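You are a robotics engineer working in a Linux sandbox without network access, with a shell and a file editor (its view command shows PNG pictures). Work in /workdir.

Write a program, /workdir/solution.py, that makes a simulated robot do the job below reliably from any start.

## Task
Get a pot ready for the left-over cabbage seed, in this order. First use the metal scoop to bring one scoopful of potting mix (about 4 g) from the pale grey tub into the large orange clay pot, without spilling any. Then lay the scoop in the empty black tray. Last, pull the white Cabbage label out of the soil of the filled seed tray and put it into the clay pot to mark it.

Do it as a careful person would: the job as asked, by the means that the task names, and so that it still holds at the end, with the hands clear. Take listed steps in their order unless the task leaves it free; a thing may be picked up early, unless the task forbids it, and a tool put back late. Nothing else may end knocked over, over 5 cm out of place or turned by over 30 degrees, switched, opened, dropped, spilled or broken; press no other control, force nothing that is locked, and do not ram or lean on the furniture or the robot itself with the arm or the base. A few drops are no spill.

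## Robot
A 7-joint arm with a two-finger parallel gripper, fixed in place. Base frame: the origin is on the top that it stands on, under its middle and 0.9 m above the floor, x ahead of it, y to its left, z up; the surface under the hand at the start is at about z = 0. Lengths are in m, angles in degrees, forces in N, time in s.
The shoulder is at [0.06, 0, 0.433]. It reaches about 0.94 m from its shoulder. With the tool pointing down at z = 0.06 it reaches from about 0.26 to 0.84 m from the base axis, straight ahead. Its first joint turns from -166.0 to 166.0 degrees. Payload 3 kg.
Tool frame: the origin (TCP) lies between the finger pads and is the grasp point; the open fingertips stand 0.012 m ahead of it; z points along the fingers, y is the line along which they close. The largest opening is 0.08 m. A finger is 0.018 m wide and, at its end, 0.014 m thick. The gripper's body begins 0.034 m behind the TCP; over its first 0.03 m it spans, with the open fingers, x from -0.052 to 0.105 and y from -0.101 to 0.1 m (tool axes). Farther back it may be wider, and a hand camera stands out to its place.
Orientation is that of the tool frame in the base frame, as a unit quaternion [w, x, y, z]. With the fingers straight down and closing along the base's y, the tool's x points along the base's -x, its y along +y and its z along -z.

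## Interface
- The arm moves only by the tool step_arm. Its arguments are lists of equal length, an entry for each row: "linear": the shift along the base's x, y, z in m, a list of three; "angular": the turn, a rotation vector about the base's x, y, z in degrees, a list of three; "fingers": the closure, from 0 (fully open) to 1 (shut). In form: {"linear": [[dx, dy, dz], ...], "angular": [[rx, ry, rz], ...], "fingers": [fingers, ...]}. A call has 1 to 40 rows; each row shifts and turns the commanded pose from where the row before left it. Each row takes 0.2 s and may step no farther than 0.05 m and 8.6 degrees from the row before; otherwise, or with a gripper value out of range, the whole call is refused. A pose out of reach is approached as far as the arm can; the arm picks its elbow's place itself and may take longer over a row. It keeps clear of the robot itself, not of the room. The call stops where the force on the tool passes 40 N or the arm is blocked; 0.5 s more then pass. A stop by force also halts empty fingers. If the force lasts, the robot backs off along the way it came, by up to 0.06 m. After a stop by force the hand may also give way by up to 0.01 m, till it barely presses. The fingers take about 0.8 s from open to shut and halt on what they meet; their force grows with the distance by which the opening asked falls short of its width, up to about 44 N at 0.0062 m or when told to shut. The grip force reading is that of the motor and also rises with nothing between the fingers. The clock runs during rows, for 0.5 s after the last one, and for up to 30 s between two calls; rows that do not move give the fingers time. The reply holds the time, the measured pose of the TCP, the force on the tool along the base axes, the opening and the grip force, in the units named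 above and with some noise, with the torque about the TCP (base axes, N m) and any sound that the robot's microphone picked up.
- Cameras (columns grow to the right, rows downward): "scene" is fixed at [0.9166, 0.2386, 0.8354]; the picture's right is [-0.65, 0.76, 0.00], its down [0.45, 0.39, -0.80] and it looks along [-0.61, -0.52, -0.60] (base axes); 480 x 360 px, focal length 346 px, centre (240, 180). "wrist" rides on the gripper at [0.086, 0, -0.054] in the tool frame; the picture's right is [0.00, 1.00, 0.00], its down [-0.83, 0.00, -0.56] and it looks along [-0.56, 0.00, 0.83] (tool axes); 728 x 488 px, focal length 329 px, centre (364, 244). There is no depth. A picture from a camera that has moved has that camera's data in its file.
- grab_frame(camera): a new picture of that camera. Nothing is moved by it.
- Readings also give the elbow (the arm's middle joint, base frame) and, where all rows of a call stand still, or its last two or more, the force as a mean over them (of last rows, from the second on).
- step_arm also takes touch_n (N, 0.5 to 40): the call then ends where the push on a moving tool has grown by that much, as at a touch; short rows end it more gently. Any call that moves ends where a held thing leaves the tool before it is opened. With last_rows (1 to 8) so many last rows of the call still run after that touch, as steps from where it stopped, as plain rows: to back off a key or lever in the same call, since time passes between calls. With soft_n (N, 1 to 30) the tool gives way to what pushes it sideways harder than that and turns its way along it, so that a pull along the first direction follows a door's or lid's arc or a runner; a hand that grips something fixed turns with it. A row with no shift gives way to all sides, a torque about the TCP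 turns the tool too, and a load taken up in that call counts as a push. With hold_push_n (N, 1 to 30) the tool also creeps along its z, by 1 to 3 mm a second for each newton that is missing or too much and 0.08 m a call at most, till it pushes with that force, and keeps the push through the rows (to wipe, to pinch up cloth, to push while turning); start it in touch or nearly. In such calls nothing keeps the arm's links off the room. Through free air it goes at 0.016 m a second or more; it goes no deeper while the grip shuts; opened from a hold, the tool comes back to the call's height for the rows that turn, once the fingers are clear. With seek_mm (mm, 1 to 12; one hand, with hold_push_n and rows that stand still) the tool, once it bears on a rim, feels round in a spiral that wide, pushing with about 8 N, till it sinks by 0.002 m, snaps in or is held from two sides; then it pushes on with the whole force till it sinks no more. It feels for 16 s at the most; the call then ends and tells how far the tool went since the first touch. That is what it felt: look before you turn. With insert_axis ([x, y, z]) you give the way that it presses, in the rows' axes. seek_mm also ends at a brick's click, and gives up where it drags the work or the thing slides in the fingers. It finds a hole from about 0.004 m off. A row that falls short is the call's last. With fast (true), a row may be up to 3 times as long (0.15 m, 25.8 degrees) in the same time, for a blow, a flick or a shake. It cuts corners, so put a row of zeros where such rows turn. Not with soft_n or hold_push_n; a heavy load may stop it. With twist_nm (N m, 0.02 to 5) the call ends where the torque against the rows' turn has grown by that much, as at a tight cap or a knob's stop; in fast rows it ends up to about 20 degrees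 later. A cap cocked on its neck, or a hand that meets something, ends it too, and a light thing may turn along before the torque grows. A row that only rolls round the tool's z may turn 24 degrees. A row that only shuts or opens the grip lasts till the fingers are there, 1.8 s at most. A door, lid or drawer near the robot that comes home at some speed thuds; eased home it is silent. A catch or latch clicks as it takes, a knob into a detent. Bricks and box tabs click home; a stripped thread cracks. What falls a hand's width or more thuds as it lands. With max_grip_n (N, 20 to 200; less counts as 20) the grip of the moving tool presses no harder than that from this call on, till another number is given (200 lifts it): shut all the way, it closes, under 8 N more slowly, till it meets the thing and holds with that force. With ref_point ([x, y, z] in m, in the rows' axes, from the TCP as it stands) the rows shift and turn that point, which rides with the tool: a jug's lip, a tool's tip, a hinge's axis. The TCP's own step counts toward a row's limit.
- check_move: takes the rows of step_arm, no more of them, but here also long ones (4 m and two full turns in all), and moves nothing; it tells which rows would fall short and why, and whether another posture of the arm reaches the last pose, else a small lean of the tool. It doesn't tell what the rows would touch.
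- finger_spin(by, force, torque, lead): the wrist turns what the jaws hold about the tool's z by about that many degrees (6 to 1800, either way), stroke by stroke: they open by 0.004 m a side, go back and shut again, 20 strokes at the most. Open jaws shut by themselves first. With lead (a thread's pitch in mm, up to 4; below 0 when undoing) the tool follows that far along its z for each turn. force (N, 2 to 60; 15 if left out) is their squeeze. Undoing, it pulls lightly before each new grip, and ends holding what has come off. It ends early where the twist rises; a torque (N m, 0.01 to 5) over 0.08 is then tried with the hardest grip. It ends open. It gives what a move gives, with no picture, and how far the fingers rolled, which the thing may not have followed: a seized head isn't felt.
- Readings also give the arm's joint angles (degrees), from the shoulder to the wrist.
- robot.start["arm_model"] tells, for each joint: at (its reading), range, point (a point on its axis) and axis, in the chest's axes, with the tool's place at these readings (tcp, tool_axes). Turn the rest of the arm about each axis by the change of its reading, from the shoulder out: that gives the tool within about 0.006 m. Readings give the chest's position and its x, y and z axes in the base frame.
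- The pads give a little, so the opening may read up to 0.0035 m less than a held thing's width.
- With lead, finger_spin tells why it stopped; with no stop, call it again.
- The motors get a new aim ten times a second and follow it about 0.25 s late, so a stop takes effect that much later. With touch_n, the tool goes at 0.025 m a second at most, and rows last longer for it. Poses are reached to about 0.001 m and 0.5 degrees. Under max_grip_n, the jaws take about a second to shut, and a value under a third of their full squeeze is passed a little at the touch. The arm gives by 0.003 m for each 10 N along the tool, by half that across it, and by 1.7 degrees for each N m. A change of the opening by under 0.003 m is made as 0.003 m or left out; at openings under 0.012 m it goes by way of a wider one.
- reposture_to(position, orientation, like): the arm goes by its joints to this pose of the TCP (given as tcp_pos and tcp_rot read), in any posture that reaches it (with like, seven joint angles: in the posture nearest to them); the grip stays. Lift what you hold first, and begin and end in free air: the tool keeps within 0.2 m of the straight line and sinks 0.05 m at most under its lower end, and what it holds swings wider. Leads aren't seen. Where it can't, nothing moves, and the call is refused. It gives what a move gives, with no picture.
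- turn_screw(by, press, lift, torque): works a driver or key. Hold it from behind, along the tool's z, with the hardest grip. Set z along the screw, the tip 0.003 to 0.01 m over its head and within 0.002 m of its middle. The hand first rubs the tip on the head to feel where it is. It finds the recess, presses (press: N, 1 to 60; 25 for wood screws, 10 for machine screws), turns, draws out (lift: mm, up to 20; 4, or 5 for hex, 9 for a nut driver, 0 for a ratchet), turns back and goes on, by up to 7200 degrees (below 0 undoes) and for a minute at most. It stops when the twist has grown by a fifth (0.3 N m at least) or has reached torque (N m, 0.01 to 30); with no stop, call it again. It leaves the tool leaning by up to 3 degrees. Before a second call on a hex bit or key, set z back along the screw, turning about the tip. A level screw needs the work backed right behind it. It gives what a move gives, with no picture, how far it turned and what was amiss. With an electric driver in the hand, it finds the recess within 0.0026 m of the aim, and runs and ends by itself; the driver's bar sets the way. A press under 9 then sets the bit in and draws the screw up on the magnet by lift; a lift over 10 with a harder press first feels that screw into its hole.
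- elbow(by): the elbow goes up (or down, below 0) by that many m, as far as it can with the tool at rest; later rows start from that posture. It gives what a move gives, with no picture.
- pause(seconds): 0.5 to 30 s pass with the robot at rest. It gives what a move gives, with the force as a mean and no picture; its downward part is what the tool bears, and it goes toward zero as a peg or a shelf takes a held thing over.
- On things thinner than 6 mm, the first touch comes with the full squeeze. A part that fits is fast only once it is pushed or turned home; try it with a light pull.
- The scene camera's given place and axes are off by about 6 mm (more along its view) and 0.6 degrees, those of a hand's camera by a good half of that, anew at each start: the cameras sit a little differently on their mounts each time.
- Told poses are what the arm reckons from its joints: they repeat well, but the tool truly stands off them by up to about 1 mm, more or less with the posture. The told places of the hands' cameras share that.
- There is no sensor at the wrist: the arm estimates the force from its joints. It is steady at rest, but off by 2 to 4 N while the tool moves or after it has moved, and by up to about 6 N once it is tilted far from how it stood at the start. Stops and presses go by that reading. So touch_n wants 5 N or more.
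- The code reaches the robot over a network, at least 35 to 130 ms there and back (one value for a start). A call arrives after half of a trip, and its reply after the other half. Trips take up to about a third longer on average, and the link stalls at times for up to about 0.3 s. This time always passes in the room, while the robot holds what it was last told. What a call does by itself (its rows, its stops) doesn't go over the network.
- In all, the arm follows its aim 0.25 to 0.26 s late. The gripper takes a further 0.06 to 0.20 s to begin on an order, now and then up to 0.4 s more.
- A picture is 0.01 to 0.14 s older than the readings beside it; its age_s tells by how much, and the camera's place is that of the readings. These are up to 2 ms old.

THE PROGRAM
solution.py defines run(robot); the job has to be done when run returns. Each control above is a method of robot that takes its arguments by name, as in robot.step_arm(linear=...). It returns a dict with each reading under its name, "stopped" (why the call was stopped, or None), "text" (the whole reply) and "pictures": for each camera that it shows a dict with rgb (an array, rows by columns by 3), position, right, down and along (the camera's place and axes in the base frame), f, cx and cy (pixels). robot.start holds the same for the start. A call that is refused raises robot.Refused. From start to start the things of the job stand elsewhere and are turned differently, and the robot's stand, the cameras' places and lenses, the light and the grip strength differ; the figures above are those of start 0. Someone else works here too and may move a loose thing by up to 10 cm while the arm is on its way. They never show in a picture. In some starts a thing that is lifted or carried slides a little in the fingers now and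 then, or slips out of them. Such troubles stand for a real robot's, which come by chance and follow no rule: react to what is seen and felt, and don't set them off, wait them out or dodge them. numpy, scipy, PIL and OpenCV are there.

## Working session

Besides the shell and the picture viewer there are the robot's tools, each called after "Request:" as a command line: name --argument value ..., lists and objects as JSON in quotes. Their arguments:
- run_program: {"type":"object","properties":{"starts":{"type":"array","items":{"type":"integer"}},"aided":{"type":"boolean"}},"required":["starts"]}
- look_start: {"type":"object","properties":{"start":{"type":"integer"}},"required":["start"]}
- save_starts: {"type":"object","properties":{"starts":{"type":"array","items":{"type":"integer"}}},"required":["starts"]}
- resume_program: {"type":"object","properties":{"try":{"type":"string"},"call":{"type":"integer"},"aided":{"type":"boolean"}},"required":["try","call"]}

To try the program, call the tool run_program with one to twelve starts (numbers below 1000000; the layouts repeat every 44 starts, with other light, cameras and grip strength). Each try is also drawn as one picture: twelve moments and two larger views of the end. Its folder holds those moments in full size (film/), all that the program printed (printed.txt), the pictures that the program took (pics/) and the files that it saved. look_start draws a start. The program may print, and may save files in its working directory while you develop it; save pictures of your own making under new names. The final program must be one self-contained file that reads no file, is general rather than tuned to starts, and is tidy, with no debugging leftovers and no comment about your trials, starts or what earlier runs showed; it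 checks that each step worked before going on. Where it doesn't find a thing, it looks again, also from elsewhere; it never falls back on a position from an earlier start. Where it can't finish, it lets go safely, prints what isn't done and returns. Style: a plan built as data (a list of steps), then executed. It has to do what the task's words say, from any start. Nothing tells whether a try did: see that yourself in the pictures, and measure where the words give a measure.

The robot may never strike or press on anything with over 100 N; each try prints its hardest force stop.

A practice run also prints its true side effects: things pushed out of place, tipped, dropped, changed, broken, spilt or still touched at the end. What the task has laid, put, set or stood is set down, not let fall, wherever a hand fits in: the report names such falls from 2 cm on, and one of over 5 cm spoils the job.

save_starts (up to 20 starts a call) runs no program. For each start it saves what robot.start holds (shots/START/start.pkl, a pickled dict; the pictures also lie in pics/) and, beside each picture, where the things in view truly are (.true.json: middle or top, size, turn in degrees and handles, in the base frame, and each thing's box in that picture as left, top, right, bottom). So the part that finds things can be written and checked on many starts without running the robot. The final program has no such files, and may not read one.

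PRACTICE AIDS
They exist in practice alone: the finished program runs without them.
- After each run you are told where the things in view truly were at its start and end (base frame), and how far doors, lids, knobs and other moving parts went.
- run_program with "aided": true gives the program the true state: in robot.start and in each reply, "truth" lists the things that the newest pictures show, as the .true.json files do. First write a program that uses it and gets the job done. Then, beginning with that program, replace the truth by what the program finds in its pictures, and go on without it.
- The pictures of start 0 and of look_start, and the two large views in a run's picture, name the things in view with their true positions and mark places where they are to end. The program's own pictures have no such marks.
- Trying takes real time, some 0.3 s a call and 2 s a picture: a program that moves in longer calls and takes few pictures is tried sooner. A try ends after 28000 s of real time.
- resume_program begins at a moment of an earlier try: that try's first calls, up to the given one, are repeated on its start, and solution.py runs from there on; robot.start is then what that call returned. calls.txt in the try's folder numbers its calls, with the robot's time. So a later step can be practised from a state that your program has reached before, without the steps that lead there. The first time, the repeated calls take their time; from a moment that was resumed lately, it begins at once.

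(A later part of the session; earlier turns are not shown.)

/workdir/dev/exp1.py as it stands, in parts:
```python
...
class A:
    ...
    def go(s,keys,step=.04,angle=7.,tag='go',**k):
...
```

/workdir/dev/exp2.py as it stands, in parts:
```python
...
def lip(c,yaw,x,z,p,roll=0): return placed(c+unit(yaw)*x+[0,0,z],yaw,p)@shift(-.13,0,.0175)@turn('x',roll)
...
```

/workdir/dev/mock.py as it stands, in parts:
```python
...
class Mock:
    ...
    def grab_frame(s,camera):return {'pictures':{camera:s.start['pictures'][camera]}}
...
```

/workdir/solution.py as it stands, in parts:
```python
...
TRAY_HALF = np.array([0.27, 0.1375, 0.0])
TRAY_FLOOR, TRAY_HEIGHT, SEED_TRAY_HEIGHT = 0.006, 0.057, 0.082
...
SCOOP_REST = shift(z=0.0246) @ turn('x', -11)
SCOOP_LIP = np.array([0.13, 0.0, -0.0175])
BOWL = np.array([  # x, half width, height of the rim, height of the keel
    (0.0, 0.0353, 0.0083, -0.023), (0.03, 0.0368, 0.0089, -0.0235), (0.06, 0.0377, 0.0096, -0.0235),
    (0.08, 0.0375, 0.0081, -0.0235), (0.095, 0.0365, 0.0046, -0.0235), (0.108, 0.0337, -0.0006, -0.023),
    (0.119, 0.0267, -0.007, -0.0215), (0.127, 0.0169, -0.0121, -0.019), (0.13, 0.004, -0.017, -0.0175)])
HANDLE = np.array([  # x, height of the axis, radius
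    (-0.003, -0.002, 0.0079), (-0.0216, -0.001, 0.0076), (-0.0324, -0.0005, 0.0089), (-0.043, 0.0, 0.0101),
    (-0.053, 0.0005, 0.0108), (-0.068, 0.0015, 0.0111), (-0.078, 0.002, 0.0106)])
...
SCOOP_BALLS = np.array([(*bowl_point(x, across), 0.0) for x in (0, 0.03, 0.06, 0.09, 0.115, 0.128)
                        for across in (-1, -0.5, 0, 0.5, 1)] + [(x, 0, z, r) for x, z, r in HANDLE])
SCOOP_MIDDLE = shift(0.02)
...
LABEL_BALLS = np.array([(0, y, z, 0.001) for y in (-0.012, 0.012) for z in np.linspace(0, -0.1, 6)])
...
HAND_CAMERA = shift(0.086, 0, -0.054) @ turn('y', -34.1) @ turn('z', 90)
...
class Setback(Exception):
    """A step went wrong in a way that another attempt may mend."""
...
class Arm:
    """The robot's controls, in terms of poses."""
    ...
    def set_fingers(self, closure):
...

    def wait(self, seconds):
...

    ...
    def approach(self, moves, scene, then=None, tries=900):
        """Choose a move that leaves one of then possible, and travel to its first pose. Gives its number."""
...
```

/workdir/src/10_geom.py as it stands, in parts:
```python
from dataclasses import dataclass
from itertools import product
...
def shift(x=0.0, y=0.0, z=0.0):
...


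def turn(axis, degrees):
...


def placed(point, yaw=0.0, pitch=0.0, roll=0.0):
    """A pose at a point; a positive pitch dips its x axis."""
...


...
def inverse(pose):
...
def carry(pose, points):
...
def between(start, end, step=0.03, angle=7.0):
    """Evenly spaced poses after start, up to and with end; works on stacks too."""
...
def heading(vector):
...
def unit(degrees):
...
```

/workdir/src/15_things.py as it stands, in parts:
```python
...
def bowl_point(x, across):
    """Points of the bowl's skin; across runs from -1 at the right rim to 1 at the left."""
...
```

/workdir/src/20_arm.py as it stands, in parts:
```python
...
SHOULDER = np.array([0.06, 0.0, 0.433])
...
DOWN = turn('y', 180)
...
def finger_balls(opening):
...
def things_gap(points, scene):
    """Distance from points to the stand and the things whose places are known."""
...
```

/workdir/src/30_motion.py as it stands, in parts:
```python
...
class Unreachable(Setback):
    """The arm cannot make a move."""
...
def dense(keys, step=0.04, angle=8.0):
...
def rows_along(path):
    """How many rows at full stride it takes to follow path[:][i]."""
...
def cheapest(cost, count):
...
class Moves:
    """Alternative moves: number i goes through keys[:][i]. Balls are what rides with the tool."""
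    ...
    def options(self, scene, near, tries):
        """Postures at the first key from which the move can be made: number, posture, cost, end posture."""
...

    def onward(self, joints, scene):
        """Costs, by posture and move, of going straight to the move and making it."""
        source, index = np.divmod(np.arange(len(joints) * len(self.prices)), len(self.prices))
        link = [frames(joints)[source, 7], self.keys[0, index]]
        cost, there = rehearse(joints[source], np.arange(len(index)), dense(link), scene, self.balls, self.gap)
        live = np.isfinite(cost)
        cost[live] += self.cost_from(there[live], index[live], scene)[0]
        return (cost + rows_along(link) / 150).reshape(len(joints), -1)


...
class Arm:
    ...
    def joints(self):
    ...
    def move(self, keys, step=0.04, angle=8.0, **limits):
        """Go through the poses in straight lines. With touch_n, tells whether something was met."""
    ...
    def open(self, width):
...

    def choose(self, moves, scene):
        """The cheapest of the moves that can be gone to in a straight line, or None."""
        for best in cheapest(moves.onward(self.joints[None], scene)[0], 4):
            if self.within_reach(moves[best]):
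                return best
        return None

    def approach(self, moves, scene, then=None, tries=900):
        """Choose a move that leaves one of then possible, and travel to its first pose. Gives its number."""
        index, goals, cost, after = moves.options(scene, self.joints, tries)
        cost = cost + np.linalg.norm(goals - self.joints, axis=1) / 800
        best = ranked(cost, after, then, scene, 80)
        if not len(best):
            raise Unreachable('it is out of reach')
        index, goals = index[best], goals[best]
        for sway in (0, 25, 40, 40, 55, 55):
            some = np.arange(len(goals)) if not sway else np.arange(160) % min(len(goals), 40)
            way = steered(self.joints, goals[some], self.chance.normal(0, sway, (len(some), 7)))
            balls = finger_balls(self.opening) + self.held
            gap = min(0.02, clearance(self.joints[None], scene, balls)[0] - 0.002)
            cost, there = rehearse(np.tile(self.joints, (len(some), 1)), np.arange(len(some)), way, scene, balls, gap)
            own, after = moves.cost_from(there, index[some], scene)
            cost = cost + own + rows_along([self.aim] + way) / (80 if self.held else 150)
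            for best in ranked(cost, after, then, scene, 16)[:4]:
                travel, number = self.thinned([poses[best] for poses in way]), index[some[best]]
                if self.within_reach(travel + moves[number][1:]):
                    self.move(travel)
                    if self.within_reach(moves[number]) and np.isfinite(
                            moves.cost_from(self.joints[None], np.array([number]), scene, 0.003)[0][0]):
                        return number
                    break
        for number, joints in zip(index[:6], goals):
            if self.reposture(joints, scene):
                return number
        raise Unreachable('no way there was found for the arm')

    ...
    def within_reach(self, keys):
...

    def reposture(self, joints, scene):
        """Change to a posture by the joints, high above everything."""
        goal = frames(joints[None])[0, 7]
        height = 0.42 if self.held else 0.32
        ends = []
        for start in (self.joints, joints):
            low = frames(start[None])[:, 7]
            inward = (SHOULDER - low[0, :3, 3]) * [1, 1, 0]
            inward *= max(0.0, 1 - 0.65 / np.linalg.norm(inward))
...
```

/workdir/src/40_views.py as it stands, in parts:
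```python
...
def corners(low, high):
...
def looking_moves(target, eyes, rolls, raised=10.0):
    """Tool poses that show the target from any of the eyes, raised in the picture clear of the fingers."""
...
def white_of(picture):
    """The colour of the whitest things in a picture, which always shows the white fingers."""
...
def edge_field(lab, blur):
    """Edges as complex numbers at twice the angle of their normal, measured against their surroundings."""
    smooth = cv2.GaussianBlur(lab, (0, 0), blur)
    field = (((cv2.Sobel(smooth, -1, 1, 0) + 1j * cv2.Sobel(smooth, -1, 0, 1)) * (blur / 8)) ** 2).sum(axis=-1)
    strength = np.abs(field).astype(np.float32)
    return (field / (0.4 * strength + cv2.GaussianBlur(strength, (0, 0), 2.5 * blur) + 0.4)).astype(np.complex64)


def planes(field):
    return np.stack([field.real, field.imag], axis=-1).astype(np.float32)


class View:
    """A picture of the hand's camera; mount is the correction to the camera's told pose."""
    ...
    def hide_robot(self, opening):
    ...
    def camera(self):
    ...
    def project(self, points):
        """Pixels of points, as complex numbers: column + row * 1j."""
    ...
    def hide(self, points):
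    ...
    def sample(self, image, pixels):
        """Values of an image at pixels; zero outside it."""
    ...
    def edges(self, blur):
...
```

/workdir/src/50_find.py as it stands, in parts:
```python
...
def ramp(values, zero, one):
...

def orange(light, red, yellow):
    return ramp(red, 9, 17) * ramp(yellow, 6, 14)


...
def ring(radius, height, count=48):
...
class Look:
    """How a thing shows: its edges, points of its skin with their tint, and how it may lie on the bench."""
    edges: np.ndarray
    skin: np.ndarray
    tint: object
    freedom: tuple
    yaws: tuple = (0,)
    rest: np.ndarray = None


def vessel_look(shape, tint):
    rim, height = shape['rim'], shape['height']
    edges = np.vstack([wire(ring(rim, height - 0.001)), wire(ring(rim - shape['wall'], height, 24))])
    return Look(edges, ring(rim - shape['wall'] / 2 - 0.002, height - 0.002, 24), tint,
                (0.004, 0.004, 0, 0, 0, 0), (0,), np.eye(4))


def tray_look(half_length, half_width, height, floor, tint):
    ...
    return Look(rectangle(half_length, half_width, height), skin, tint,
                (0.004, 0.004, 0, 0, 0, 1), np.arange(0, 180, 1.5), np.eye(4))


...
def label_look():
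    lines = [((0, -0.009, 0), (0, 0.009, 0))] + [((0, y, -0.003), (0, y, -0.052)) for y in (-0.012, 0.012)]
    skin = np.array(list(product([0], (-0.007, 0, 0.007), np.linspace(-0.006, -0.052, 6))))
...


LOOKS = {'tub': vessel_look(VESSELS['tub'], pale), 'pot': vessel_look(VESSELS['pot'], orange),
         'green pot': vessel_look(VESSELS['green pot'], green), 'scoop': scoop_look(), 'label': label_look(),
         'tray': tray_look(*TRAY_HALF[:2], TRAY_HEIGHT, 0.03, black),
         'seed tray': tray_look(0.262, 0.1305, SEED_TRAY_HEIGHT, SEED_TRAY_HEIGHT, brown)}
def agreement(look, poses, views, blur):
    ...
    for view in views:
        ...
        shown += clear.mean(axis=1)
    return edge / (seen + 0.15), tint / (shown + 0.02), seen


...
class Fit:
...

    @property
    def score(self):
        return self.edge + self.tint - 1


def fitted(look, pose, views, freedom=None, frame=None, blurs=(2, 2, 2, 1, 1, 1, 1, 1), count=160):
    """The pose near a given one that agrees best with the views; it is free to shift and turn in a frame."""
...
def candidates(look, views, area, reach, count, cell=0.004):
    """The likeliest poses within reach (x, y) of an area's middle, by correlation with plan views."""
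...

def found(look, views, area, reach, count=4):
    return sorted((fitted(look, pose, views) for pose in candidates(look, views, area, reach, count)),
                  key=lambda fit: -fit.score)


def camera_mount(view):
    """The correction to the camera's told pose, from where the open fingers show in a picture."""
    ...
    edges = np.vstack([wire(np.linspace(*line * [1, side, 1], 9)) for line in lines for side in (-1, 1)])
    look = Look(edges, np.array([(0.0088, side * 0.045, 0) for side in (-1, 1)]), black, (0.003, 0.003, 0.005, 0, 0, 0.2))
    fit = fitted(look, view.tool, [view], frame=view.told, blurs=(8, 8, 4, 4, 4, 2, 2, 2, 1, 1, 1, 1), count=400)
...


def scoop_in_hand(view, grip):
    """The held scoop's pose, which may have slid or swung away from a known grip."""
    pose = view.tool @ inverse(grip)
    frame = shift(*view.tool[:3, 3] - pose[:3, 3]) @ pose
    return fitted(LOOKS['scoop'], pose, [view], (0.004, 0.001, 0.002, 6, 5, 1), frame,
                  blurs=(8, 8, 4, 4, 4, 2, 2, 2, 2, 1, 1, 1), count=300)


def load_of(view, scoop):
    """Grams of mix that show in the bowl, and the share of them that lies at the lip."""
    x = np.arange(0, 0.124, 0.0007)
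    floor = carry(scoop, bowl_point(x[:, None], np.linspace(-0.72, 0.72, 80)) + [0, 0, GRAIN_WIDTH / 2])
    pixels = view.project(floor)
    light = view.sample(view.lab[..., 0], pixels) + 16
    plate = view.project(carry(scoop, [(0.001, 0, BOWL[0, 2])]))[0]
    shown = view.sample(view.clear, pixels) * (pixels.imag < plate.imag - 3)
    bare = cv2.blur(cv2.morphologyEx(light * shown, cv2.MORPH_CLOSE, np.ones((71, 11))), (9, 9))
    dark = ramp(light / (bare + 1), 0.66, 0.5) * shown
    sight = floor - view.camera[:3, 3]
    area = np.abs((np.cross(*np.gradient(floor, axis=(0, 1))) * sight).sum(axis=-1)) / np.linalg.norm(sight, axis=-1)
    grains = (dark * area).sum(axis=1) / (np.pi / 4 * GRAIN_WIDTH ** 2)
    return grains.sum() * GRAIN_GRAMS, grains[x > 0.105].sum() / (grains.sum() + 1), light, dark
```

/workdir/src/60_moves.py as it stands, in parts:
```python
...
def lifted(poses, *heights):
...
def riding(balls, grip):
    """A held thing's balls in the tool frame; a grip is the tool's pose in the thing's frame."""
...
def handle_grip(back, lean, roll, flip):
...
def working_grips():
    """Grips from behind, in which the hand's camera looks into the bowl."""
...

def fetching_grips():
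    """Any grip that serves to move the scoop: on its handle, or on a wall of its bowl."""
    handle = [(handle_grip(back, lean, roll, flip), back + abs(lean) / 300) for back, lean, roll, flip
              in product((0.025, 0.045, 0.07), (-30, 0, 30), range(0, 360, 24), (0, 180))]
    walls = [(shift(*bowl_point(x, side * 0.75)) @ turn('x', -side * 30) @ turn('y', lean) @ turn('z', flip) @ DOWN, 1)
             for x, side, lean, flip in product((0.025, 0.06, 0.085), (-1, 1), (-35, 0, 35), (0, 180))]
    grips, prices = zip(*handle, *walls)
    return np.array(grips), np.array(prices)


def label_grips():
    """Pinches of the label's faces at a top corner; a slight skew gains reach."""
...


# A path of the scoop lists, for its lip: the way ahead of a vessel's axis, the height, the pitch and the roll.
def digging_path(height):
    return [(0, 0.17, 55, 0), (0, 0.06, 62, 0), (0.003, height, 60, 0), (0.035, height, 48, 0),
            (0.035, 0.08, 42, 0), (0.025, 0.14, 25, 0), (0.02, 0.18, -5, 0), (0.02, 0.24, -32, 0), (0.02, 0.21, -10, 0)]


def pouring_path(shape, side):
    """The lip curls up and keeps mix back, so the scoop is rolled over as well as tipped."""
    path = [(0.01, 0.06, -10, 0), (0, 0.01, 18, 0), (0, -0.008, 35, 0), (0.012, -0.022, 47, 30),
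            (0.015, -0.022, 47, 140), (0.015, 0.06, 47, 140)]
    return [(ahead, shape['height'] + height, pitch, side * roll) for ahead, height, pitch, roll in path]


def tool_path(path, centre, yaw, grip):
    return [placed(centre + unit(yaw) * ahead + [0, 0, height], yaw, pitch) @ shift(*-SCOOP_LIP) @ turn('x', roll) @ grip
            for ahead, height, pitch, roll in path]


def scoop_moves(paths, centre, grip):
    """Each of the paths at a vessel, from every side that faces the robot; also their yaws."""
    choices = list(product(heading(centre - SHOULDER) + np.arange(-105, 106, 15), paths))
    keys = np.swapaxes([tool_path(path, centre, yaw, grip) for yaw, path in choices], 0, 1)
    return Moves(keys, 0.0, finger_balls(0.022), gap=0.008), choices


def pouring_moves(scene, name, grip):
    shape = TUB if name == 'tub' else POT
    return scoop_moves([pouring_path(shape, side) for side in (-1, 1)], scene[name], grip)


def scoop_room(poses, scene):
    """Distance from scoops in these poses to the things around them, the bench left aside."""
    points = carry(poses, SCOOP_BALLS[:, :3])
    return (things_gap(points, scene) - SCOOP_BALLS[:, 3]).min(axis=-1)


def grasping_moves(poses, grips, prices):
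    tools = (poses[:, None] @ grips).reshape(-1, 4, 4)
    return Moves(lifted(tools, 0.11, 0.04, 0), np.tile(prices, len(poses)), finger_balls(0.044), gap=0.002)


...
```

```bash
cd /workdir && python - <<'E'
s=open('src/60_moves.py').read()
a=s.index('def fetching_grips');b=s.index('def label_grips')
s=s[:a]+'''def fetching_grips():
    """Any grip on the handle, which serves to set the scoop elsewhere."""
    choices = list(product((0.025, 0.045, 0.07), (-30, 0, 30), range(0, 360, 24), (0, 180)))
    return (np.array([handle_grip(*choice) for choice in choices]),
            np.array([back + abs(lean) / 300 for back, lean, _, _ in choices]))


'''+s[b:]
a=s.index('# A path of the scoop')
s=s[:a]+'''# A path of the scoop lists, for its lip: the way ahead of a vessel's axis, the height, the pitch and the roll.
def hovering(shape):
    """Nose up over a vessel, where the camera sees the rim on both sides of the handle."""
    return 0.06, shape['height'] + 0.065, -10, 0


def digging_path(height):
    return [hovering(VESSELS['tub']), (0, 0.17, 55, 0), (0, 0.06, 62, 0),
            (0.003, height, 60, 0), (0.035, height, 48, 0), (0.035, 0.08, 42, 0),
            (0.025, 0.14, 25, 0), (0.02, 0.18, -5, 0), (0.02, 0.21, -15, 0), (0.02, 0.27, -42, 0), (0.02, 0.21, -15, 0)]


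def pouring_path(shape, side):
    """The lip curls up and keeps mix back, so the scoop is rolled over as well as tipped."""
    path = [(0.01, 0.05, -8, 0), (0, 0.01, 18, 0), (0, -0.008, 35, 0), (0.012, -0.022, 47, 30),
            (0.015, -0.022, 47, 140), (0.015, 0.06, 47, 140)]
    return [hovering(shape)] + [(ahead, shape['height'] + height, pitch, side * roll)
                                for ahead, height, pitch, roll in path]


def scoop_moves(paths, place, grip):
    """Each of the paths at a place, from every side that faces the robot."""
    yaws = heading(place[:3, 3] - SHOULDER) + np.arange(-105, 106, 15)
    keys = [[placed(place[:3, 3], yaw) @ placed((ahead, 0, height), 0, pitch) @ shift(*-SCOOP_LIP) @ turn('x', roll) @ grip
             for ahead, height, pitch, roll in path] for yaw, path in product(yaws, paths)]
    return Moves(np.swapaxes(keys, 0, 1), 0.0, finger_balls(0.022), gap=0.008)


def pouring_moves(scene, name, grip):
    return scoop_moves([pouring_path(VESSELS[name], side) for side in (-1, 1)], scene[name], grip)


def scoop_room(poses, scene):
    """Distance from scoops in these poses to the things around them, the bench left aside."""
    points = carry(np.array(poses), SCOOP_BALLS[:, :3])
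    return (things_gap(points, scene) - SCOOP_BALLS[:, 3]).min(axis=-1)


def headroom(poses, scene):
    """The least room that scoops have while they are lifted straight up."""
    return scoop_room(lifted(poses, 0.02, 0.05, 0.08, 0.11), scene).min(axis=0)


def route_is_free(route, scene):
    return scoop_room(dense(route, 0.02), scene).min() > min(0.012, scoop_room(route[0], scene) - 0.002)


def grasping_moves(poses, grips, prices):
    tools = (poses[:, None] @ grips).reshape(-1, 4, 4)
    return Moves(lifted(tools, 0.11, 0.04, 0), np.tile(prices, len(poses)), finger_balls(0.044), gap=0.002)


def regrasp_places(scene, near):
    """Free places between the stand and the tub where the scoop can be given a working grip, and their costs."""
    toward = shift(SHOULDER[0]) @ turn('z', heading(scene['tub'][:3, 3] - SHOULDER))
    poses = np.array([toward @ placed((x, y, 0), yaw) @ inverse(SCOOP_MIDDLE) @ SCOOP_REST for x, y, yaw
                      in product(np.arange(0.15, 0.56, 0.05), np.arange(-0.2, 0.21, 0.05), range(0, 360, 20))])
    poses = poses[np.minimum(scoop_room(poses, scene), headroom(poses, scene)) > 0.03]
    moves = grasping_moves(poses, working_grips()[0][:1], [0.0])
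    moves.gap = 0.004
    index, cost = moves.possible(scene, near, 2500)
    return poses[index], cost


def fetching_moves(scene, near):
    """Take the scoop any way that suits and set it down for a working grip; None if there is no such way."""
    scoop = scene['scoop']
    grips, prices = fetching_grips()
    index, prices = grasping_moves(scoop[None], grips, prices).possible(scene, near, 900)
    grips, prices = grips[index[prices < 1]][:30], prices[prices < 1][:30]
    places, costs = regrasp_places(scene, near)
    if not len(grips) or not len(places):
        return None
    costs = costs + rows_along([scoop, places]) / 60
    routes = []
    for i, lift in product(cheapest(costs, 60), (0.015, 0.15)):
        route = [scoop, shift(z=lift) @ scoop, *lifted(places[i], lift, 0.012, 0.001)]
        if route_is_free(route, scene):
            routes.append((route, costs[i] + lift * 5))
    choices = list(product(zip(grips, prices), sorted(routes, key=lambda route: route[1])[:24]))
    keys = [lifted(scoop @ grip, 0.11, 0.04) + [pose @ grip for pose in route] + lifted(route[-1] @ grip, 0.11)
            for (grip, _), (route, _) in choices]
    prices = np.array([price + cost for (_, price), (_, cost) in choices])
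    return Moves(np.swapaxes(keys, 0, 1), prices, finger_balls(0.044), gap=0.002) if choices else None


def drawing_moves(scene, near):
    """Press the shut fingers into the bowl and draw the scoop out to where its handle lies free."""
    scoop = scene['scoop']
    floor = placed(scoop[:3, 3], heading(scoop[:3, 0])) @ shift(z=BOWL[:, 3].min())
    presses = np.array([floor @ placed((x, 0, 0), toward, lean) @ turn('z', spin)
                        @ shift(z=0.012 + 0.007 * np.tan(np.radians(lean))) @ DOWN for x, lean, toward, spin
                        in product((0.05, 0.07), (10, 22, 33), range(0, 360, 20), (0, -25, 25, 180))])
    hand = [(0, y, -0.02, 0.012) for y in (-0.012, 0.012)]
    index, costs = Moves(lifted(presses, 0.09, 0), 0.0, hand, gap=0.004).possible(scene, near, 1500)
    pulls = []
    for bearing, length in product(range(0, 360, 15), (0.07, 0.1, 0.13, 0.16)):
        pull = shift(*unit(bearing) * length)
        handle = carry(pull @ scoop, [(-0.04, 0, 0.04)])[0]
        cramp = max(0, 0.3 - np.hypot(*(handle - SHOULDER)[:2])) + max(0, 0.1 - things_gap(handle, scene))
        if route_is_free([scoop, pull @ scoop], scene):
            pulls.append((pull, 15 * cramp + 2 * length))
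    choices = list(product(index[:30], sorted(pulls, key=lambda pull: pull[1])[:16]))
    if not choices:
        raise Unreachable('the scoop lies out of reach')
    keys = [lifted(presses[i], 0.09, 0.012, 0) + lifted(pull @ presses[i], 0, 0.11) for i, (pull, _) in choices]
    return Moves(np.swapaxes(keys, 0, 1), np.array([price for _, (_, price) in choices]), hand, gap=0.004)


def laying_moves(scene, grip):
    poses = np.array([scene['tray'] @ placed((x, y, TRAY_FLOOR), yaw) @ inverse(SCOOP_MIDDLE) @ SCOOP_REST
                      for x, y, yaw in product(np.linspace(-0.12, 0.12, 7), (-0.03, 0, 0.03), range(0, 360, 15))])
    room = scoop_room(poses, scene)
    poses, room = poses[room > 0.02], room[room > 0.02]
    return Moves(lifted(poses @ grip, 0.13, 0.014, 0.001), np.exp(-room / 0.025), finger_balls(0.04), gap=0.002)


def pulling_moves(scene):
    grips, prices = label_grips()
    return Moves(lifted(scene['label'] @ grips, 0.06, 0.045, 0.03, 0.015, 0), prices, finger_balls(0.026))


def planting_moves(scene, grip):
    """The label as deep in the pot as the hand allows."""
    choices = list(product(np.arange(0.06, 0.125, 0.008), range(0, 360, 20), (0, -15, 15, -30, 30), (0, -20, 20)))
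    tools = np.array([scene['pot'] @ placed((0, 0, height), yaw, pitch, roll) @ shift(z=0.05) @ grip
                      for height, yaw, roll, pitch in choices])
    return Moves(lifted(tools, 0.11, 0), np.array([choice[0] * 40 for choice in choices]),
                 finger_balls(0.014) + riding(LABEL_BALLS, grip), gap=0.005)


'''
open('src/60_moves.py','w').write(s)

s=open('src/30_motion.py').read()
s=s.replace('''    def onward(self''','''    def possible(self, scene, near, tries):
        """The numbers of the moves that can be made, cheapest first, and their costs."""
        index, _, cost, _ = self.options(scene, near, tries)
        first = np.sort(np.unique(index, return_index=True)[1])
        return index[first], cost[first]

    def onward(self''')
a=s.index('    def reposture(self')
s=s[:a].rstrip()+'\n\n\n'
s=s.replace('''        for number, joints in zip(index[:6], goals):
            if self.reposture(joints, scene):
                return number
''','')
s=s.replace('''    def choose(self, moves, scene):
        """The cheapest of the moves that can be gone to in a straight line, or None."""
        for best in cheapest(moves.onward(self.joints[None], scene)[0], 4):
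            if self.within_reach(moves[best]):
                return best
        return None
''','''    def glide(self, moves, scene):
        """Go gently, in a straight line, to the first pose of the cheapest move. Gives its number."""
        for number in cheapest(moves.onward(self.joints[None], scene)[0], 4):
            if self.within_reach(moves[number]):
                self.move(moves[number][:1], 0.025, 5)
                return number
        raise Unreachable('there is no straight way there')
''')
open('src/30_motion.py','w').write(s)

s=open('src/50_find.py').read()
a=s.index('def scoop_in_hand')
s=s[:a]+'''def scoop_in_hand(view, grip):
    """The held scoop's pose, which may have slid or swung away from a known grip."""
    look, pose = replace(LOOKS['scoop'], tint=anything), view.tool @ inverse(grip)
    frame = shift(*view.tool[:3, 3] - pose[:3, 3]) @ pose
    best = None
    for swing in (0, 6, -6, 12, 18, 26):
        fit = fitted(look, frame @ turn('y', swing) @ inverse(frame) @ pose, [view], (0.003, 0.0007, 0.0015, 4, 2.5, 0.7),
                     frame, blurs=(4, 4, 4, 2, 2, 2, 1, 1, 1), count=240)
        best = fit if best is None or fit.edge > best.edge else best
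        if best.edge > 0.68:
            break
    return best


def load_of(view, scoop):
    """Grams of mix that show in the bowl, and the share of them that lies at the lip."""
    x = np.arange(0, 0.124, 0.0007)
    floor = carry(scoop, bowl_point(x[:, None], np.linspace(-0.7, 0.7, 80)) + [0, 0, GRAIN_WIDTH / 2])
    pixels = view.project(floor)
    light = view.sample(view.lab[..., 0], pixels)
    plate = view.project(carry(scoop, [(0.001, 0, BOWL[0, 2])]))[0]
    shown = (pixels.imag > 1) & (pixels.imag < plate.imag - 3)
    bare = np.percentile(light[shown], 80)
    grain = np.median(np.r_[light[shown & (light < 0.42 * bare)], [0.22 * bare] * 100])
    dark = shown * ramp((light - grain) / (bare - grain), 0.4, 0.2)
    sight = floor - view.camera[:3, 3]
    area = np.abs((np.cross(*np.gradient(floor, axis=(0, 1))) * sight).sum(axis=-1)) / np.linalg.norm(sight, axis=-1)
    grains = (dark * area).sum(axis=1) / (np.pi / 4 * GRAIN_WIDTH ** 2)
    return grains.sum() * GRAIN_GRAMS, grains[x > 0.108].sum() / (grains.sum() + 1)


'''
s=s.replace("def orange(","def anything(light, red, yellow):\n    return np.ones_like(light)\n\n\ndef orange(")
s=s.replace('''    @property
    def score(self):
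        return self.edge + self.tint - 1
''','''    def holds(self, seen):
        return self.edge > 0.42 and self.tint > 0.55 and self.seen > seen
''')
s=s.replace('''def found(look, views, area, reach, count=4):
    return sorted((fitted(look, pose, views) for pose in candidates(look, views, area, reach, count)),
                  key=lambda fit: -fit.score)
''','''def found(look, views, area, reach):
    return max((fitted(look, pose, views) for pose in candidates(look, views, area, reach, 5)),
               key=lambda fit: fit.edge + fit.tint)
''')
s=s.replace('''    lines = [((0, -0.009, 0), (0, 0.009, 0))] + [((0, y, -0.003), (0, y, -0.052)) for y in (-0.012, 0.012)]''','''    lines = [((0, -0.009, 0), (0, 0.009, 0))] + [((0, y, -0.004), (0, y, -0.054)) for y in (-0.012, 0.012)]''')
s=s.replace('''    yaws: tuple = (0,)
    rest: np.ndarray = None
''','''    yaws: tuple = (0,)
    rest: np.ndarray = field(default_factory=shift)
''').replace("(0.004, 0.004, 0, 0, 0, 0), (0,), np.eye(4))","(0.004, 0.004, 0, 0, 0, 0))").replace("np.arange(0, 180, 1.5), np.eye(4))","np.arange(0, 180, 1.5))")
s=s.replace("look = Look(edges, np.array([(0.0088, side * 0.045, 0) for side in (-1, 1)]), black,","look = Look(edges, edges[:1, :3], anything,")
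open('src/50_find.py','w').write(s)
s=open('src/10_geom.py').read().replace("import dataclass","import dataclass, field, replace");open('src/10_geom.py','w').write(s)
s=open('src/40_views.py').read()
s=s.replace('''    field = (((cv2.Sobel(smooth, -1, 1, 0) + 1j * cv2.Sobel(smooth, -1, 0, 1)) * (blur / 8)) ** 2).sum(axis=-1)
    strength = np.abs(field).astype(np.float32)
    return (field / (0.4 * strength + cv2.GaussianBlur(strength, (0, 0), 2.5 * blur) + 0.4)).astype(np.complex64)


def planes(field):
    return np.stack([field.real, field.imag], axis=-1).astype(np.float32)
''','''    edges = (((cv2.Sobel(smooth, -1, 1, 0) + 1j * cv2.Sobel(smooth, -1, 0, 1)) * (blur / 8)) ** 2).sum(axis=-1)
    strength = np.abs(edges).astype(np.float32)
    return edges / (0.4 * strength + cv2.GaussianBlur(strength, (0, 0), 2.5 * blur) + 0.4)


def planes(numbers):
    return np.stack([numbers.real, numbers.imag], axis=-1).astype(np.float32)
''')
open('src/40_views.py','w').write(s)
E
sed -n 1,22p src/40_views.py
```

```text
# ---------------------------------------------------------------- pictures

def corners(low, high):
    return np.array(list(product(*zip(low, high))))


def looking_moves(target, eyes, rolls, raised=10.0):
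    """Tool poses that show the target from any of the eyes, raised in the picture clear of the fingers."""
    tools = []
    for eye, roll in product(eyes, rolls):
        sight = np.subtract(target, eye)
        dip = np.degrees(np.arctan2(-sight[2], np.hypot(*sight[:2])))
        camera = placed(eye, heading(sight), dip + 90) @ turn('z', roll - 90) @ turn('x', -raised)
        tools.append(camera @ inverse(HAND_CAMERA))
    return Moves([tools], 0.0, finger_balls(0.08), gap=0.03)


def white_of(picture):
    """The colour of the whitest things in a picture, which always shows the white fingers."""
    pixels = picture['rgb'].reshape(-1, 3)
    least = pixels.min(axis=1)
    return np.median(pixels[least >= np.percentile(least, 94)], axis=0)
```

```bash
cd /workdir && python - <<'E'
s=open('src/40_views.py').read()
a=s.index('def looking_moves');b=s.index('def white_of')
s=s[:a]+s[b:];open('src/40_views.py','w').write(s)
s=open('src/60_moves.py').read()
s=s.replace('''def scoop_room(''','''def looking_moves(target, bearing, back, height):
    """Poses that show a target clear of the fingers, from above and back along a bearing."""
    tools, prices = [], []
    for swing, part, roll in product((0, -15, 15), (1, 0.75, 1.25), range(0, 360, 45)):
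        eye = target - unit(bearing + swing) * back * part + [0, 0, height]
        dip = np.degrees(np.arctan2(height, back * part))
        tools.append(placed(eye, bearing + swing, dip + 90) @ turn('z', roll) @ turn('x', -8) @ inverse(HAND_CAMERA))
        prices.append(abs(swing) / 150 + abs(part - 1) / 3)
    return Moves([tools], np.array(prices), finger_balls(0.08), gap=0.03)


def scoop_room(''')
s=s.replace('''    choices = list(product(np.arange(0.06, 0.125, 0.008), range(0, 360, 20), (0, -15, 15, -30, 30), (0, -20, 20)))
    tools = np.array([scene['pot'] @ placed((0, 0, height), yaw, pitch, roll) @ shift(z=0.05) @ grip
                      for height, yaw, roll, pitch in choices])
    return Moves(lifted(tools, 0.11, 0), np.array([choice[0] * 40 for choice in choices]),
                 finger_balls(0.014) + riding(LABEL_BALLS, grip), gap=0.005)
''','''    turns = [placed((0, 0, 0), yaw, pitch, roll) @ shift(z=0.05) @ grip
             for yaw, pitch, roll in product(range(0, 360, 20), (0, -20, 20), range(-75, 76, 15))]
    choices = list(product(np.arange(0.066, 0.125, 0.007), [tool for tool in turns if tool[2, 2] < -0.7]))
    tools = np.array([scene['pot'] @ shift(z=height) @ tool for height, tool in choices])
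    return Moves(lifted(tools, 0.12, 0.02, 0), np.array([height * 40 for height, _ in choices]),
                 finger_balls(0.014) + riding(LABEL_BALLS, grip), gap=0.005)
''')
s=s.replace('''def regrasp_places''','''def taking_moves(scene):
    return grasping_moves(scene['scoop'][None], *working_grips())


def regrasp_places''')
open('src/60_moves.py','w').write(s)
s=open('src/50_find.py').read()
s=s.replace("return edge / (seen + 0.15)","return edge / (seen + 0.08)")
s+='''def label_shows_in(view, pot):
    """Whether something long and pale lies inside the pot."""
    shape = VESSELS['pot']
    inside = view.outline(carry(pot, ring(shape['rim'] - shape['wall'] - 0.004, shape['height']))) * view.clear
    light, red, yellow = cv2.split(view.lab)
    mask = (inside > 0) & (np.hypot(red, yellow) < 0.45 * light) & (light > 22)
    outlines = cv2.findContours(mask.astype(np.uint8), cv2.RETR_EXTERNAL, cv2.CHAIN_APPROX_SIMPLE)[0]
    longest = max((max(cv2.minAreaRect(outline)[1]) for outline in outlines), default=0)
    return longest / view.focal * np.linalg.norm(view.camera[:3, 3] - pot[:3, 3]) > 0.03


'''
open('src/50_find.py','w').write(s)
E
cat > src/70_job.py <<'E'
# ---------------------------------------------------------------- what the robot knows of the job

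FOUND, READY, SCOOP_HELD, FILLED = 'things found', 'scoop within reach', 'scoop in hand', 'scoop filled'
POURED, LAID, LABEL_HELD = 'mix in the pot', 'scoop in the tray', 'label in hand'
MARKED, CLEAR = 'label in the pot', 'hand clear'
SCOOPFUL = 4.0
SURVEY = [(0, 0.55), (30, 0.62), (0, 0.27), (-30, 0.62), (50, 0.27), (-50, 0.27), (75, 0.55), (-75, 0.55),
          (115, 0.45), (-115, 0.45)]  # bearing from the tub and distance of the spots to look at


def gap_between(keys, others):
    return np.linalg.norm((np.array(keys) - others)[:, :3, 3], axis=1).max()


class Job:
    """The arm, the places of the things, and what is done so far."""

    def __init__(self, robot):
        self.robot, self.arm = robot, Arm(robot)
        picture = self.picture()
        self.white = white_of(picture)
        self.mount = camera_mount(View(picture, self.white, np.eye(4)))
        self.scene, self.facts = {}, set()
        self.grip, self.taken_at = np.eye(4), None
        self.lip_height = 0.03

    def picture(self):
        return self.robot.grab_frame(camera='wrist')['pictures']['wrist']

    def view(self):
        """A new picture; it also tells how a held scoop sits in the fingers now."""
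        self.arm.wait(0.5)
        view = View(self.picture(), self.white, self.mount).hide_robot(self.arm.opening)
        if SCOOP_HELD in self.facts:
            fit = scoop_in_hand(view, self.grip)
            if fit.edge > 0.45:
                self.hold(SCOOP_BALLS, inverse(fit.pose) @ view.tool)
            scoop = view.tool @ inverse(self.grip)
            view.hide(carry(scoop, SCOOP_BALLS[:-len(HANDLE), :3]))
            view.hide(carry(scoop, corners((-0.085, -0.011, -0.011), (0, 0.011, 0.011))))
        return view

    def hold(self, balls, grip):
        self.grip, self.arm.held = grip, riding(balls, grip)

    def travel(self, moves, then=None):
        """Go to the start of the best of some moves; a filled scoop stays level on the way."""
        if FILLED in self.facts:
            return self.arm.glide(moves, self.scene)
        return self.arm.approach(moves, self.scene, then)

    def look_at(self, target, swing, back, height):
        """A view of a point from the robot's side or swung round it, as a list; empty if it can't be had."""
        bearing = heading(target - SHOULDER) + swing
        if SCOOP_HELD in self.facts:
            beside = shift(*target[:2]) @ shift(*unit(bearing + 90) * 0.14)
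            moves = scoop_moves([[(0, max(0.28, height - 0.15), -10, 0)]], beside, self.grip)
        else:
            moves = looking_moves(target, bearing, back, height)
        try:
            self.travel(moves)
        except Unreachable:
            return []
        return [self.view()]

    def locate(self, name, views, area, reach, seen=0.6):
        fit = found(LOOKS[name], views, area, reach) if views else None
        if fit and fit.holds(seen):
            self.scene[name] = fit.pose
            return True
        return False

    def find(self, name, last=None):
        """Look for a thing around its last place, from one side after another."""
        last = self.scene[name][:3, 3] * [1, 1, 0] if last is None else last * [1, 1, 0]
        near = np.hypot(*(last - SHOULDER)[:2]) < 0.4
        height = 0.55 if 'tray' in name else 0.33
        views = []
        for swing, reach in ((0, 0.14), (80, 0.2), (-80, 0.3), (180, 0.4)):
            views += self.look_at(last, swing + 180 * near, 0.1, min(0.62, height + reach - 0.14))
            if self.locate(name, views, shift(*last), (reach, reach)):
                return views
        self.scene.pop(name, None)
        self.facts.discard(FOUND)
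        raise Setback(f'the {name} is not to be seen')

    def lined_up(self, name, moves, then=None, freedom=None):
        """Go to the start of a move at a thing, look again, and fit the move to what is seen."""
        place, grip = self.scene[name], self.grip
        keys = np.array(moves[self.travel(moves, then)])
        fit = fitted(LOOKS[name], place, [self.view()], freedom)
        if fit.holds(0.2):
            self.scene[name] = fit.pose
        elif fit.seen > 0.2:
            if name != 'label':
                self.find(name)
            raise Setback(f'the {name} was not where it had been')
        adapted = self.scene[name] @ inverse(place) @ keys @ inverse(grip) @ self.grip
        if gap_between(keys, adapted) > 0.02:
            raise Setback(f'the way to the {name} has changed')
        return list(adapted)

    def pinch(self, name, balls, least, most):
        """Shut the fingers on a thing and check by their opening that they have it."""
        self.arm.set_fingers(1.0)
        if not least < self.arm.opening < most:
            self.arm.open(min(0.08, self.arm.opening + 0.025))
            raise Setback(f'the fingers missed the {name}')
        self.taken_at = self.arm.aim
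        self.hold(balls, inverse(self.scene[name]) @ self.arm.aim)

    def reach_down(self, keys):
        if self.arm.move(keys, 0.01, touch_n=12):
            raise Setback('something was in the way of the fingers')

    def set_down(self, keys, opening):
        """Lower a held thing through two poses, the last of them by touch, and let go."""
        self.arm.move(keys[:1], 0.02)
        self.arm.move(keys[1:], 0.004, touch_n=7)
        self.arm.open(opening)
        self.facts -= {READY, SCOOP_HELD, FILLED, LABEL_HELD}

    def rise(self):
        if self.arm.aim[2, 3] < 0.3:
            self.arm.move(lifted(self.arm.aim, 0.12), 0.02)


# ---------------------------------------------------------------- the steps

def survey(job):
    """Look over the bench until all the things are found."""
    wanted = {'tub', 'pot', 'tray', 'seed tray'} | (set() if job.facts & {SCOOP_HELD, LAID} else {'scoop'})
    views, facing = [job.view()], heading(job.arm.pose[:3, 3] - SHOULDER)
    for count, (bearing, distance) in enumerate(SURVEY):
        if 'tub' in job.scene:
            facing = heading(job.scene['tub'][:3, 3] - SHOULDER)
        spot = SHOULDER * [1, 1, 0] + unit(facing + bearing) * distance
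        views += job.look_at(spot, 0, 0.07, 0.65) if distance > 0.4 else job.look_at(spot, 180, 0.13, 0.5)
        for name in sorted((wanted | {'green pot'} if count >= 3 else {'tub'}) - set(job.scene)):
            job.locate(name, views, shift(0.25), (0.8, 1.0), seen=0.8)
        if wanted <= set(job.scene):
            return
    raise Setback('not found: ' + ', '.join(sorted(wanted - set(job.scene))))


def bring_scoop_into_reach(job):
    """Move the scoop, where it lies awkwardly, until its handle can be taken from behind."""
    for _ in range(5):
        job.find('scoop')
        costs = taking_moves(job.scene).possible(job.scene, job.arm.joints, 900)[1]
        if headroom(job.scene['scoop'], job.scene) > 0.008 and (costs < 1).any():
            return
        try:
            fetch_scoop(job)
        except Unreachable:
            draw_scoop(job)
    raise Setback('the scoop did not come into reach')


def fetch_scoop(job):
    moves = fetching_moves(job.scene, job.arm.joints)
    keys = job.lined_up('scoop', moves)
    job.arm.open(0.044)
    job.reach_down(keys[1:3])
    job.pinch('scoop', SCOOP_BALLS, 0.011, 0.026)
    job.arm.move(keys[3:5], 0.025, 6)
    job.set_down(keys[5:7], 0.044)
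    job.scene['scoop'] = job.arm.aim @ inverse(job.grip)
    job.arm.move(keys[7:], 0.02)


def draw_scoop(job):
    keys = job.lined_up('scoop', drawing_moves(job.scene, job.arm.joints))
    job.arm.open(0)
    job.arm.move(keys[1:2], 0.02)
    job.arm.move(lifted(keys[2], -0.006), 0.002, touch_n=6)
    press = shift(z=job.arm.pose[2, 3] - keys[2][2, 3] - 0.0005)
    job.arm.move([press @ keys[2], press @ keys[3]], 0.008)
    job.scene['scoop'] = keys[3] @ inverse(keys[2]) @ job.scene['scoop']
    job.arm.move(keys[4:], 0.02)


def take_scoop(job):
    job.facts.discard(READY)
    keys = job.lined_up('scoop', taking_moves(job.scene))
    job.arm.open(0.044)
    job.reach_down(keys[1:])
    job.pinch('scoop', SCOOP_BALLS, 0.016, 0.026)
    job.arm.move(keys[:1], 0.02)


def fill_scoop(job):
    """Dig until the bowl holds about a scoopful; what is too much or too little goes back."""
    for attempt in range(10):
        job.view()
        moves = scoop_moves([digging_path(job.lip_height)], job.scene['tub'], job.grip)
        keys = job.lined_up('tub', moves, then=pouring_moves(job.scene, 'pot', job.grip))
        job.arm.move(keys[1:3], 0.03)
        job.arm.move(keys[3:6], 0.006, 2)
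        job.arm.move(keys[6:9], 0.015, 4)
        job.facts.add(FILLED)
        grams = weigh(job, keys[8], keys[9])
        if abs(grams - SCOOPFUL) < 0.6 + 0.1 * attempt:
            return
        job.lip_height = np.clip(job.lip_height + np.clip((grams - SCOOPFUL) * 0.001, -0.004, 0.004), 0.016, 0.05)
        tip_out(job, 'tub')
    raise Setback('no dig brought up a scoopful')


def weigh(job, level, back):
    """Tip the bowl back by degrees until the mix spreads out in it, and judge it by the area that it covers."""
    loads = []
    for pose in between(level, back, 1, 2.0)[6:]:
        job.arm.move([pose], 0.02, 4)
        view = job.view()
        grams, at_lip = load_of(view, view.tool @ inverse(job.grip))
        loads.append(grams)
    job.arm.move([level], 0.02, 4)
    return max(loads)


def tip_out(job, name):
    keys = job.lined_up(name, pouring_moves(job.scene, name, job.grip))
    job.arm.move(keys[1:2], 0.02, 5)
    job.arm.move(keys[2:5], 0.008, 3)
    job.arm.move(keys[5:6], 0.008, 6)
    job.facts.discard(FILLED)
    if name == 'pot':
        job.facts.add(POURED)
    job.arm.wait(0.5)
    job.arm.move([keys[6], keys[1]], 0.03)


def pour_into_pot(job):
    tip_out(job, 'pot')


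def lay_scoop(job):
    job.view()
    keys = job.lined_up('tray', laying_moves(job.scene, job.grip))
    job.set_down(keys[1:], 0.04)
    job.scene['scoop'] = job.arm.aim @ inverse(job.grip)
    job.arm.move(keys[:1], 0.02)
    if not job.locate('scoop', [job.view()], shift(*job.scene['scoop'][:2, 3], TRAY_FLOOR), (0.05, 0.05)):
        job.find('scoop')
    outline = carry(inverse(job.scene['tray']) @ job.scene['scoop'], SCOOP_BALLS[:, :3])
    if (np.abs(outline[:, :2]) > TRAY_HALF[:2]).any():
        raise Setback('the scoop does not lie in the tray')


def find_label(job):
    views = job.find('seed tray')
    tray = job.scene['seed tray']
    ends = carry(tray, [(x, 0, SEED_TRAY_HEIGHT) for x in (-0.17, 0.17)])
    ends = sorted(ends, key=lambda end: -np.linalg.norm(end - SHOULDER))
    for end, swing in product(ends, (-25, 25, 70)):
        views += job.look_at(end, swing, 0.2, 0.3)
        if job.locate('label', views, tray, TRAY_HALF[:2], seen=1.2):
            middle = job.scene['label'][:3, 3] - [0, 0, 0.025]
            close = [view for swing in (0, -45, 45) for view in job.look_at(middle, swing, 0.17, 0.17)]
            if job.locate('label', close, shift(*middle[:2]), (0.03, 0.03), seen=1.5):
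                job.scene['label'] = fitted(LOOKS['label'], job.scene['label'], close,
                                            (0.002, 0.002, 0.003, 2, 2, 5), count=400).pose
                return
    raise Setback('the label is not to be seen')


def pull_label(job):
    find_label(job)
    keys = job.lined_up('label', pulling_moves(job.scene), freedom=(0.002, 0, 0, 0, 0, 0))
    job.arm.open(0.026)
    job.reach_down(keys[1:])
    job.pinch('label', LABEL_BALLS, 0.0003, 0.004)
    job.arm.move(keys[:1], 0.008)
    job.arm.move(lifted(keys[0], 0.02))


def put_label_in_pot(job):
    keys = job.lined_up('pot', planting_moves(job.scene, job.grip))
    job.set_down(keys[1:], 0.014)
    job.arm.move(keys[:1], 0.02)
    job.arm.open(0.08)
    if label_shows_in(job.view(), job.scene['pot']):
        return
    for swing in (0, 90, -90):
        if any(label_shows_in(view, job.scene['pot']) for view in job.look_at(job.scene['pot'][:3, 3], swing, 0.1, 0.36)):
            return
    raise Setback('the label does not show in the pot')


def move_clear(job):
    job.rise()


def let_go(job):
    """Put back whatever is in the hand."""
    if FILLED in job.facts:
        with suppress(Setback):
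            tip_out(job, 'tub')
    if job.arm.held:
        with suppress(Setback):
            job.arm.approach(Moves(lifted(job.taken_at[None], 0.11)), job.scene)
        with suppress(Setback):
            job.arm.move(lifted(job.arm.aim, -0.3), 0.005, touch_n=7)
        job.arm.open(job.arm.opening + 0.02)
    job.rise()


# ---------------------------------------------------------------- the plan

@dataclass(frozen=True)
class Step:
    action: object
    result: str
    needless_after: tuple = ()
    attempts: int = 5


PLAN = [
    Step(survey, FOUND, (MARKED,), attempts=3),
    Step(bring_scoop_into_reach, READY, (SCOOP_HELD, LAID), attempts=8),
    Step(take_scoop, SCOOP_HELD, (LAID,), attempts=8),
    Step(fill_scoop, FILLED, (POURED,), attempts=8),
    Step(pour_into_pot, POURED),
    Step(lay_scoop, LAID),
    Step(pull_label, LABEL_HELD, (MARKED,)),
    Step(put_label_in_pot, MARKED),
    Step(move_clear, CLEAR),
]


def open_steps(job):
    return [step for step in PLAN if not job.facts & {step.result, *step.needless_after}]


def run(robot):
    job, tried = Job(robot), Counter()
    while steps := open_steps(job):
        step = steps[0]
        if tried[step] == step.attempts:
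            with suppress(Setback, robot.Refused):
                let_go(job)
            print('Not done:', ', '.join(step.result for step in steps))
            return
        tried[step] += 1
        try:
            step.action(job)
            job.facts.add(step.result)
        except (Setback, robot.Refused) as trouble:
            print(f'{step.action.__name__}: {trouble}')
            if not job.arm.held:
                job.facts -= {READY, SCOOP_HELD, FILLED, LABEL_HELD}
            with suppress(Setback, robot.Refused):
                job.rise()
    print('Done.')
E
python - <<'E'
def sub(f,a,b):
    s=open(f).read();assert a in s,(f,a);open(f,'w').write(s.replace(a,b))
sub('/workdir/src/10_geom.py',"from dataclasses","from collections import Counter\nfrom contextlib import suppress\nfrom dataclasses")
sub('/workdir/src/60_moves.py','''for a working grip; None if there is no such way."""''','''for a working grip."""''')
sub('/workdir/src/60_moves.py','''    if not len(grips) or not len(places):
        return None
''','''    if not len(grips) or not len(places):
        raise Unreachable('the handle lies out of reach')
''')
sub('/workdir/src/60_moves.py','''    prices = np.array([price + cost for (_, price), (_, cost) in choices])
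    return Moves(np.swapaxes(keys, 0, 1), prices, finger_balls(0.044), gap=0.002) if choices else None
''','''    if not choices:
        raise Unreachable('the scoop cannot be lifted here')
    prices = np.array([price + cost for (_, price), (_, cost) in choices])
    return Moves(np.swapaxes(keys, 0, 1), prices, finger_balls(0.044), gap=0.002)
''')
E
cat > dev/trace.py <<'E'


# ---- dev tracing
import builtins,time,os,pickle
_log=open('log.txt','w')
def log(*a):builtins.print(*a,file=_log,flush=True)
def print(*a):
    log('!!',*a);builtins.print(*a)
def _p(P):return '[%.4f %.4f %.4f y%.1f p%.1f r%.1f]'%(*P[:3,3],heading(P[:3,0]),np.degrees(np.arcsin(-np.clip(P[2,0],-1,1))),np.degrees(np.arctan2(P[2,1],P[2,2])))
_note=Arm.note
def note(s,l):
    log('   t',l['time_s'],l['tcp_pos'],l['joint angles'],'F',l['ft_force'],'w',l['gripper_width'],l['stopped'] or '',l.get('sound',''));return _note(s,l)
Arm.note=note
_N=[0]
_pic=Job.picture
def picture(s):
    _N[0]+=1;log('PIC',_N[0]);return _pic(s)
Job.picture=picture
def _name(l):return next((k for k,v in LOOKS.items() if v is l),'?')
def _fit(f):return '%s e%.2f t%.2f s%.2f'%(_p(f.pose),f.edge,f.tint,f.seen)
_found,_fitted,_depth=found,fitted,[0]
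def found(l,*a):
    _depth[0]+=1;f=_found(l,*a);_depth[0]-=1;log(' found',_name(l),_fit(f));return f
def fitted(l,p,*a,**k):
    f=_fitted(l,p,*a,**k)
    if not _depth[0] and _name(l)!='?':log(' fitted',_name(l),_fit(f),'moved %.1f'%(1e3*np.linalg.norm((f.pose-p)[:3,3])))
    return f
_hand=scoop_in_hand
def scoop_in_hand(v,g):
    f=_hand(v,g);D=inverse(handle_grip(.05,57,0,180)@inverse(v.tool)@f.pose)
    log(' hand',_fit(f),'grip',(inverse(f.pose)@v.tool)[:3,3].round(4),'dip %.1f'%np.degrees(np.arcsin(-(inverse(f.pose)@v.tool)[2,2])));return f
_load=load_of
def load_of(v,s):
    r=_load(v,s);log(' load %.2f g lip %.2f pitch %.1f'%(*r[:2],np.degrees(np.arcsin(-s[2,0]))));return r
_shows=label_shows_in
def label_shows_in(*a):
    r=_shows(*a);log(' label shows',r);return r
def _traced(f):
    def w(job,*a):
        log('##',f.__name__,a if a and isinstance(a[0],str) else '','t',job.arm.reading['time_s'],'lip %.4f'%job.lip_height);return f(job,*a)
    w.__name__=f.__name__;return w
fetch_scoop,draw_scoop,tip_out,weigh=map(_traced,(fetch_scoop,draw_scoop,tip_out,weigh))
PLAN=[replace(s,action=_traced(s.action)) for s in PLAN]
E
cat > build.sh <<'E'
#!/bin/bash
cd /workdir; cat src/[1-7]*.py > solution.py; for f in "$@"; do cat dev/$f.py >> solution.py; done
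E
./build.sh trace && python -c "import ast;ast.parse(open('/workdir/solution.py').read())" && wc -l solution.py
```

```text
1411 solution.py
```

Request:
run_program --starts '[27,8]'

```text
start 27: the program ran to its end; ended at 436 s after 349 calls; force stops 1, the hardest at 40 N; side effects: none; picture: runs/019_start27/film.png
truly, at the start (base frame, m): potting scoop middle [0.308, 0.034, 0.021], turned -103.0 degrees; potting mix tub middle [0.37, -0.4, 0.056], turned -90.0 degrees; clay plant pot middle [0.381, -0.599, 0.07], turned 25.0 degrees; spare flat middle [0.09, -0.45, 0.029], turned -90.0 degrees; cabbage label middle [0.785, -0.512, 0.09], turned -81.0 degrees
truly, at the end (base frame, m): potting scoop middle [0.305, 0.042, 0.021], turned -103.0 degrees; potting mix tub middle [0.37, -0.4, 0.056], turned -90.0 degrees; clay plant pot middle [0.381, -0.599, 0.07], turned 25.0 degrees; spare flat middle [0.09, -0.45, 0.029], turned -90.0 degrees; cabbage label middle [0.785, -0.512, 0.09], turned -81.0 degrees
lay_scoop: the tray was not where it had been
lay_scoop: the tray was not where it had been
lay_scoop: the tray was not where it had been
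lay_scoop: the tray was not where it had been
lay_scoop: the tray was not where it had been
Not done: scoop in the tray, label in hand, label in the pot, hand clear

start 8: the program ran to its end; ended at 214 s after 157 calls; force stops 0; side effects: none; picture: runs/019_start8/film.png
truly, at the start (base frame, m): potting scoop middle [0.237, 0.031, 0.021], turned 130.0 degrees; potting mix tub middle [0.394, -0.267, 0.056], turned 9.0 degrees; clay plant pot middle [0.382, -0.676, 0.07], turned -171.0 degrees; spare flat middle [0.09, -0.45, 0.029], turned -90.0 degrees; cabbage cell insert middle [0.702, -0.285, 0.043], turned -81.0 degrees
truly, at the end (base frame, m): potting scoop middle [0.089, -0.41, 0.025], turned -75.0 degrees; potting mix tub middle [0.394, -0.268, 0.056], turned 9.0 degrees; clay plant pot middle [0.382, -0.676, 0.07], turned -171.0 degrees; spare flat middle [0.09, -0.45, 0.029], turned -90.0 degrees; cabbage label middle [0.38, -0.671, 0.03], turned 64.0 degrees; green plant pot middle [0.2, -0.8, 0.044], turned -90.0 degrees
truly, parts that move: wand valve turns from 0 (shut) to 90 (open) degrees: -0 at the start, -0 to -0 on the way, -0 at the end
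Done.
```

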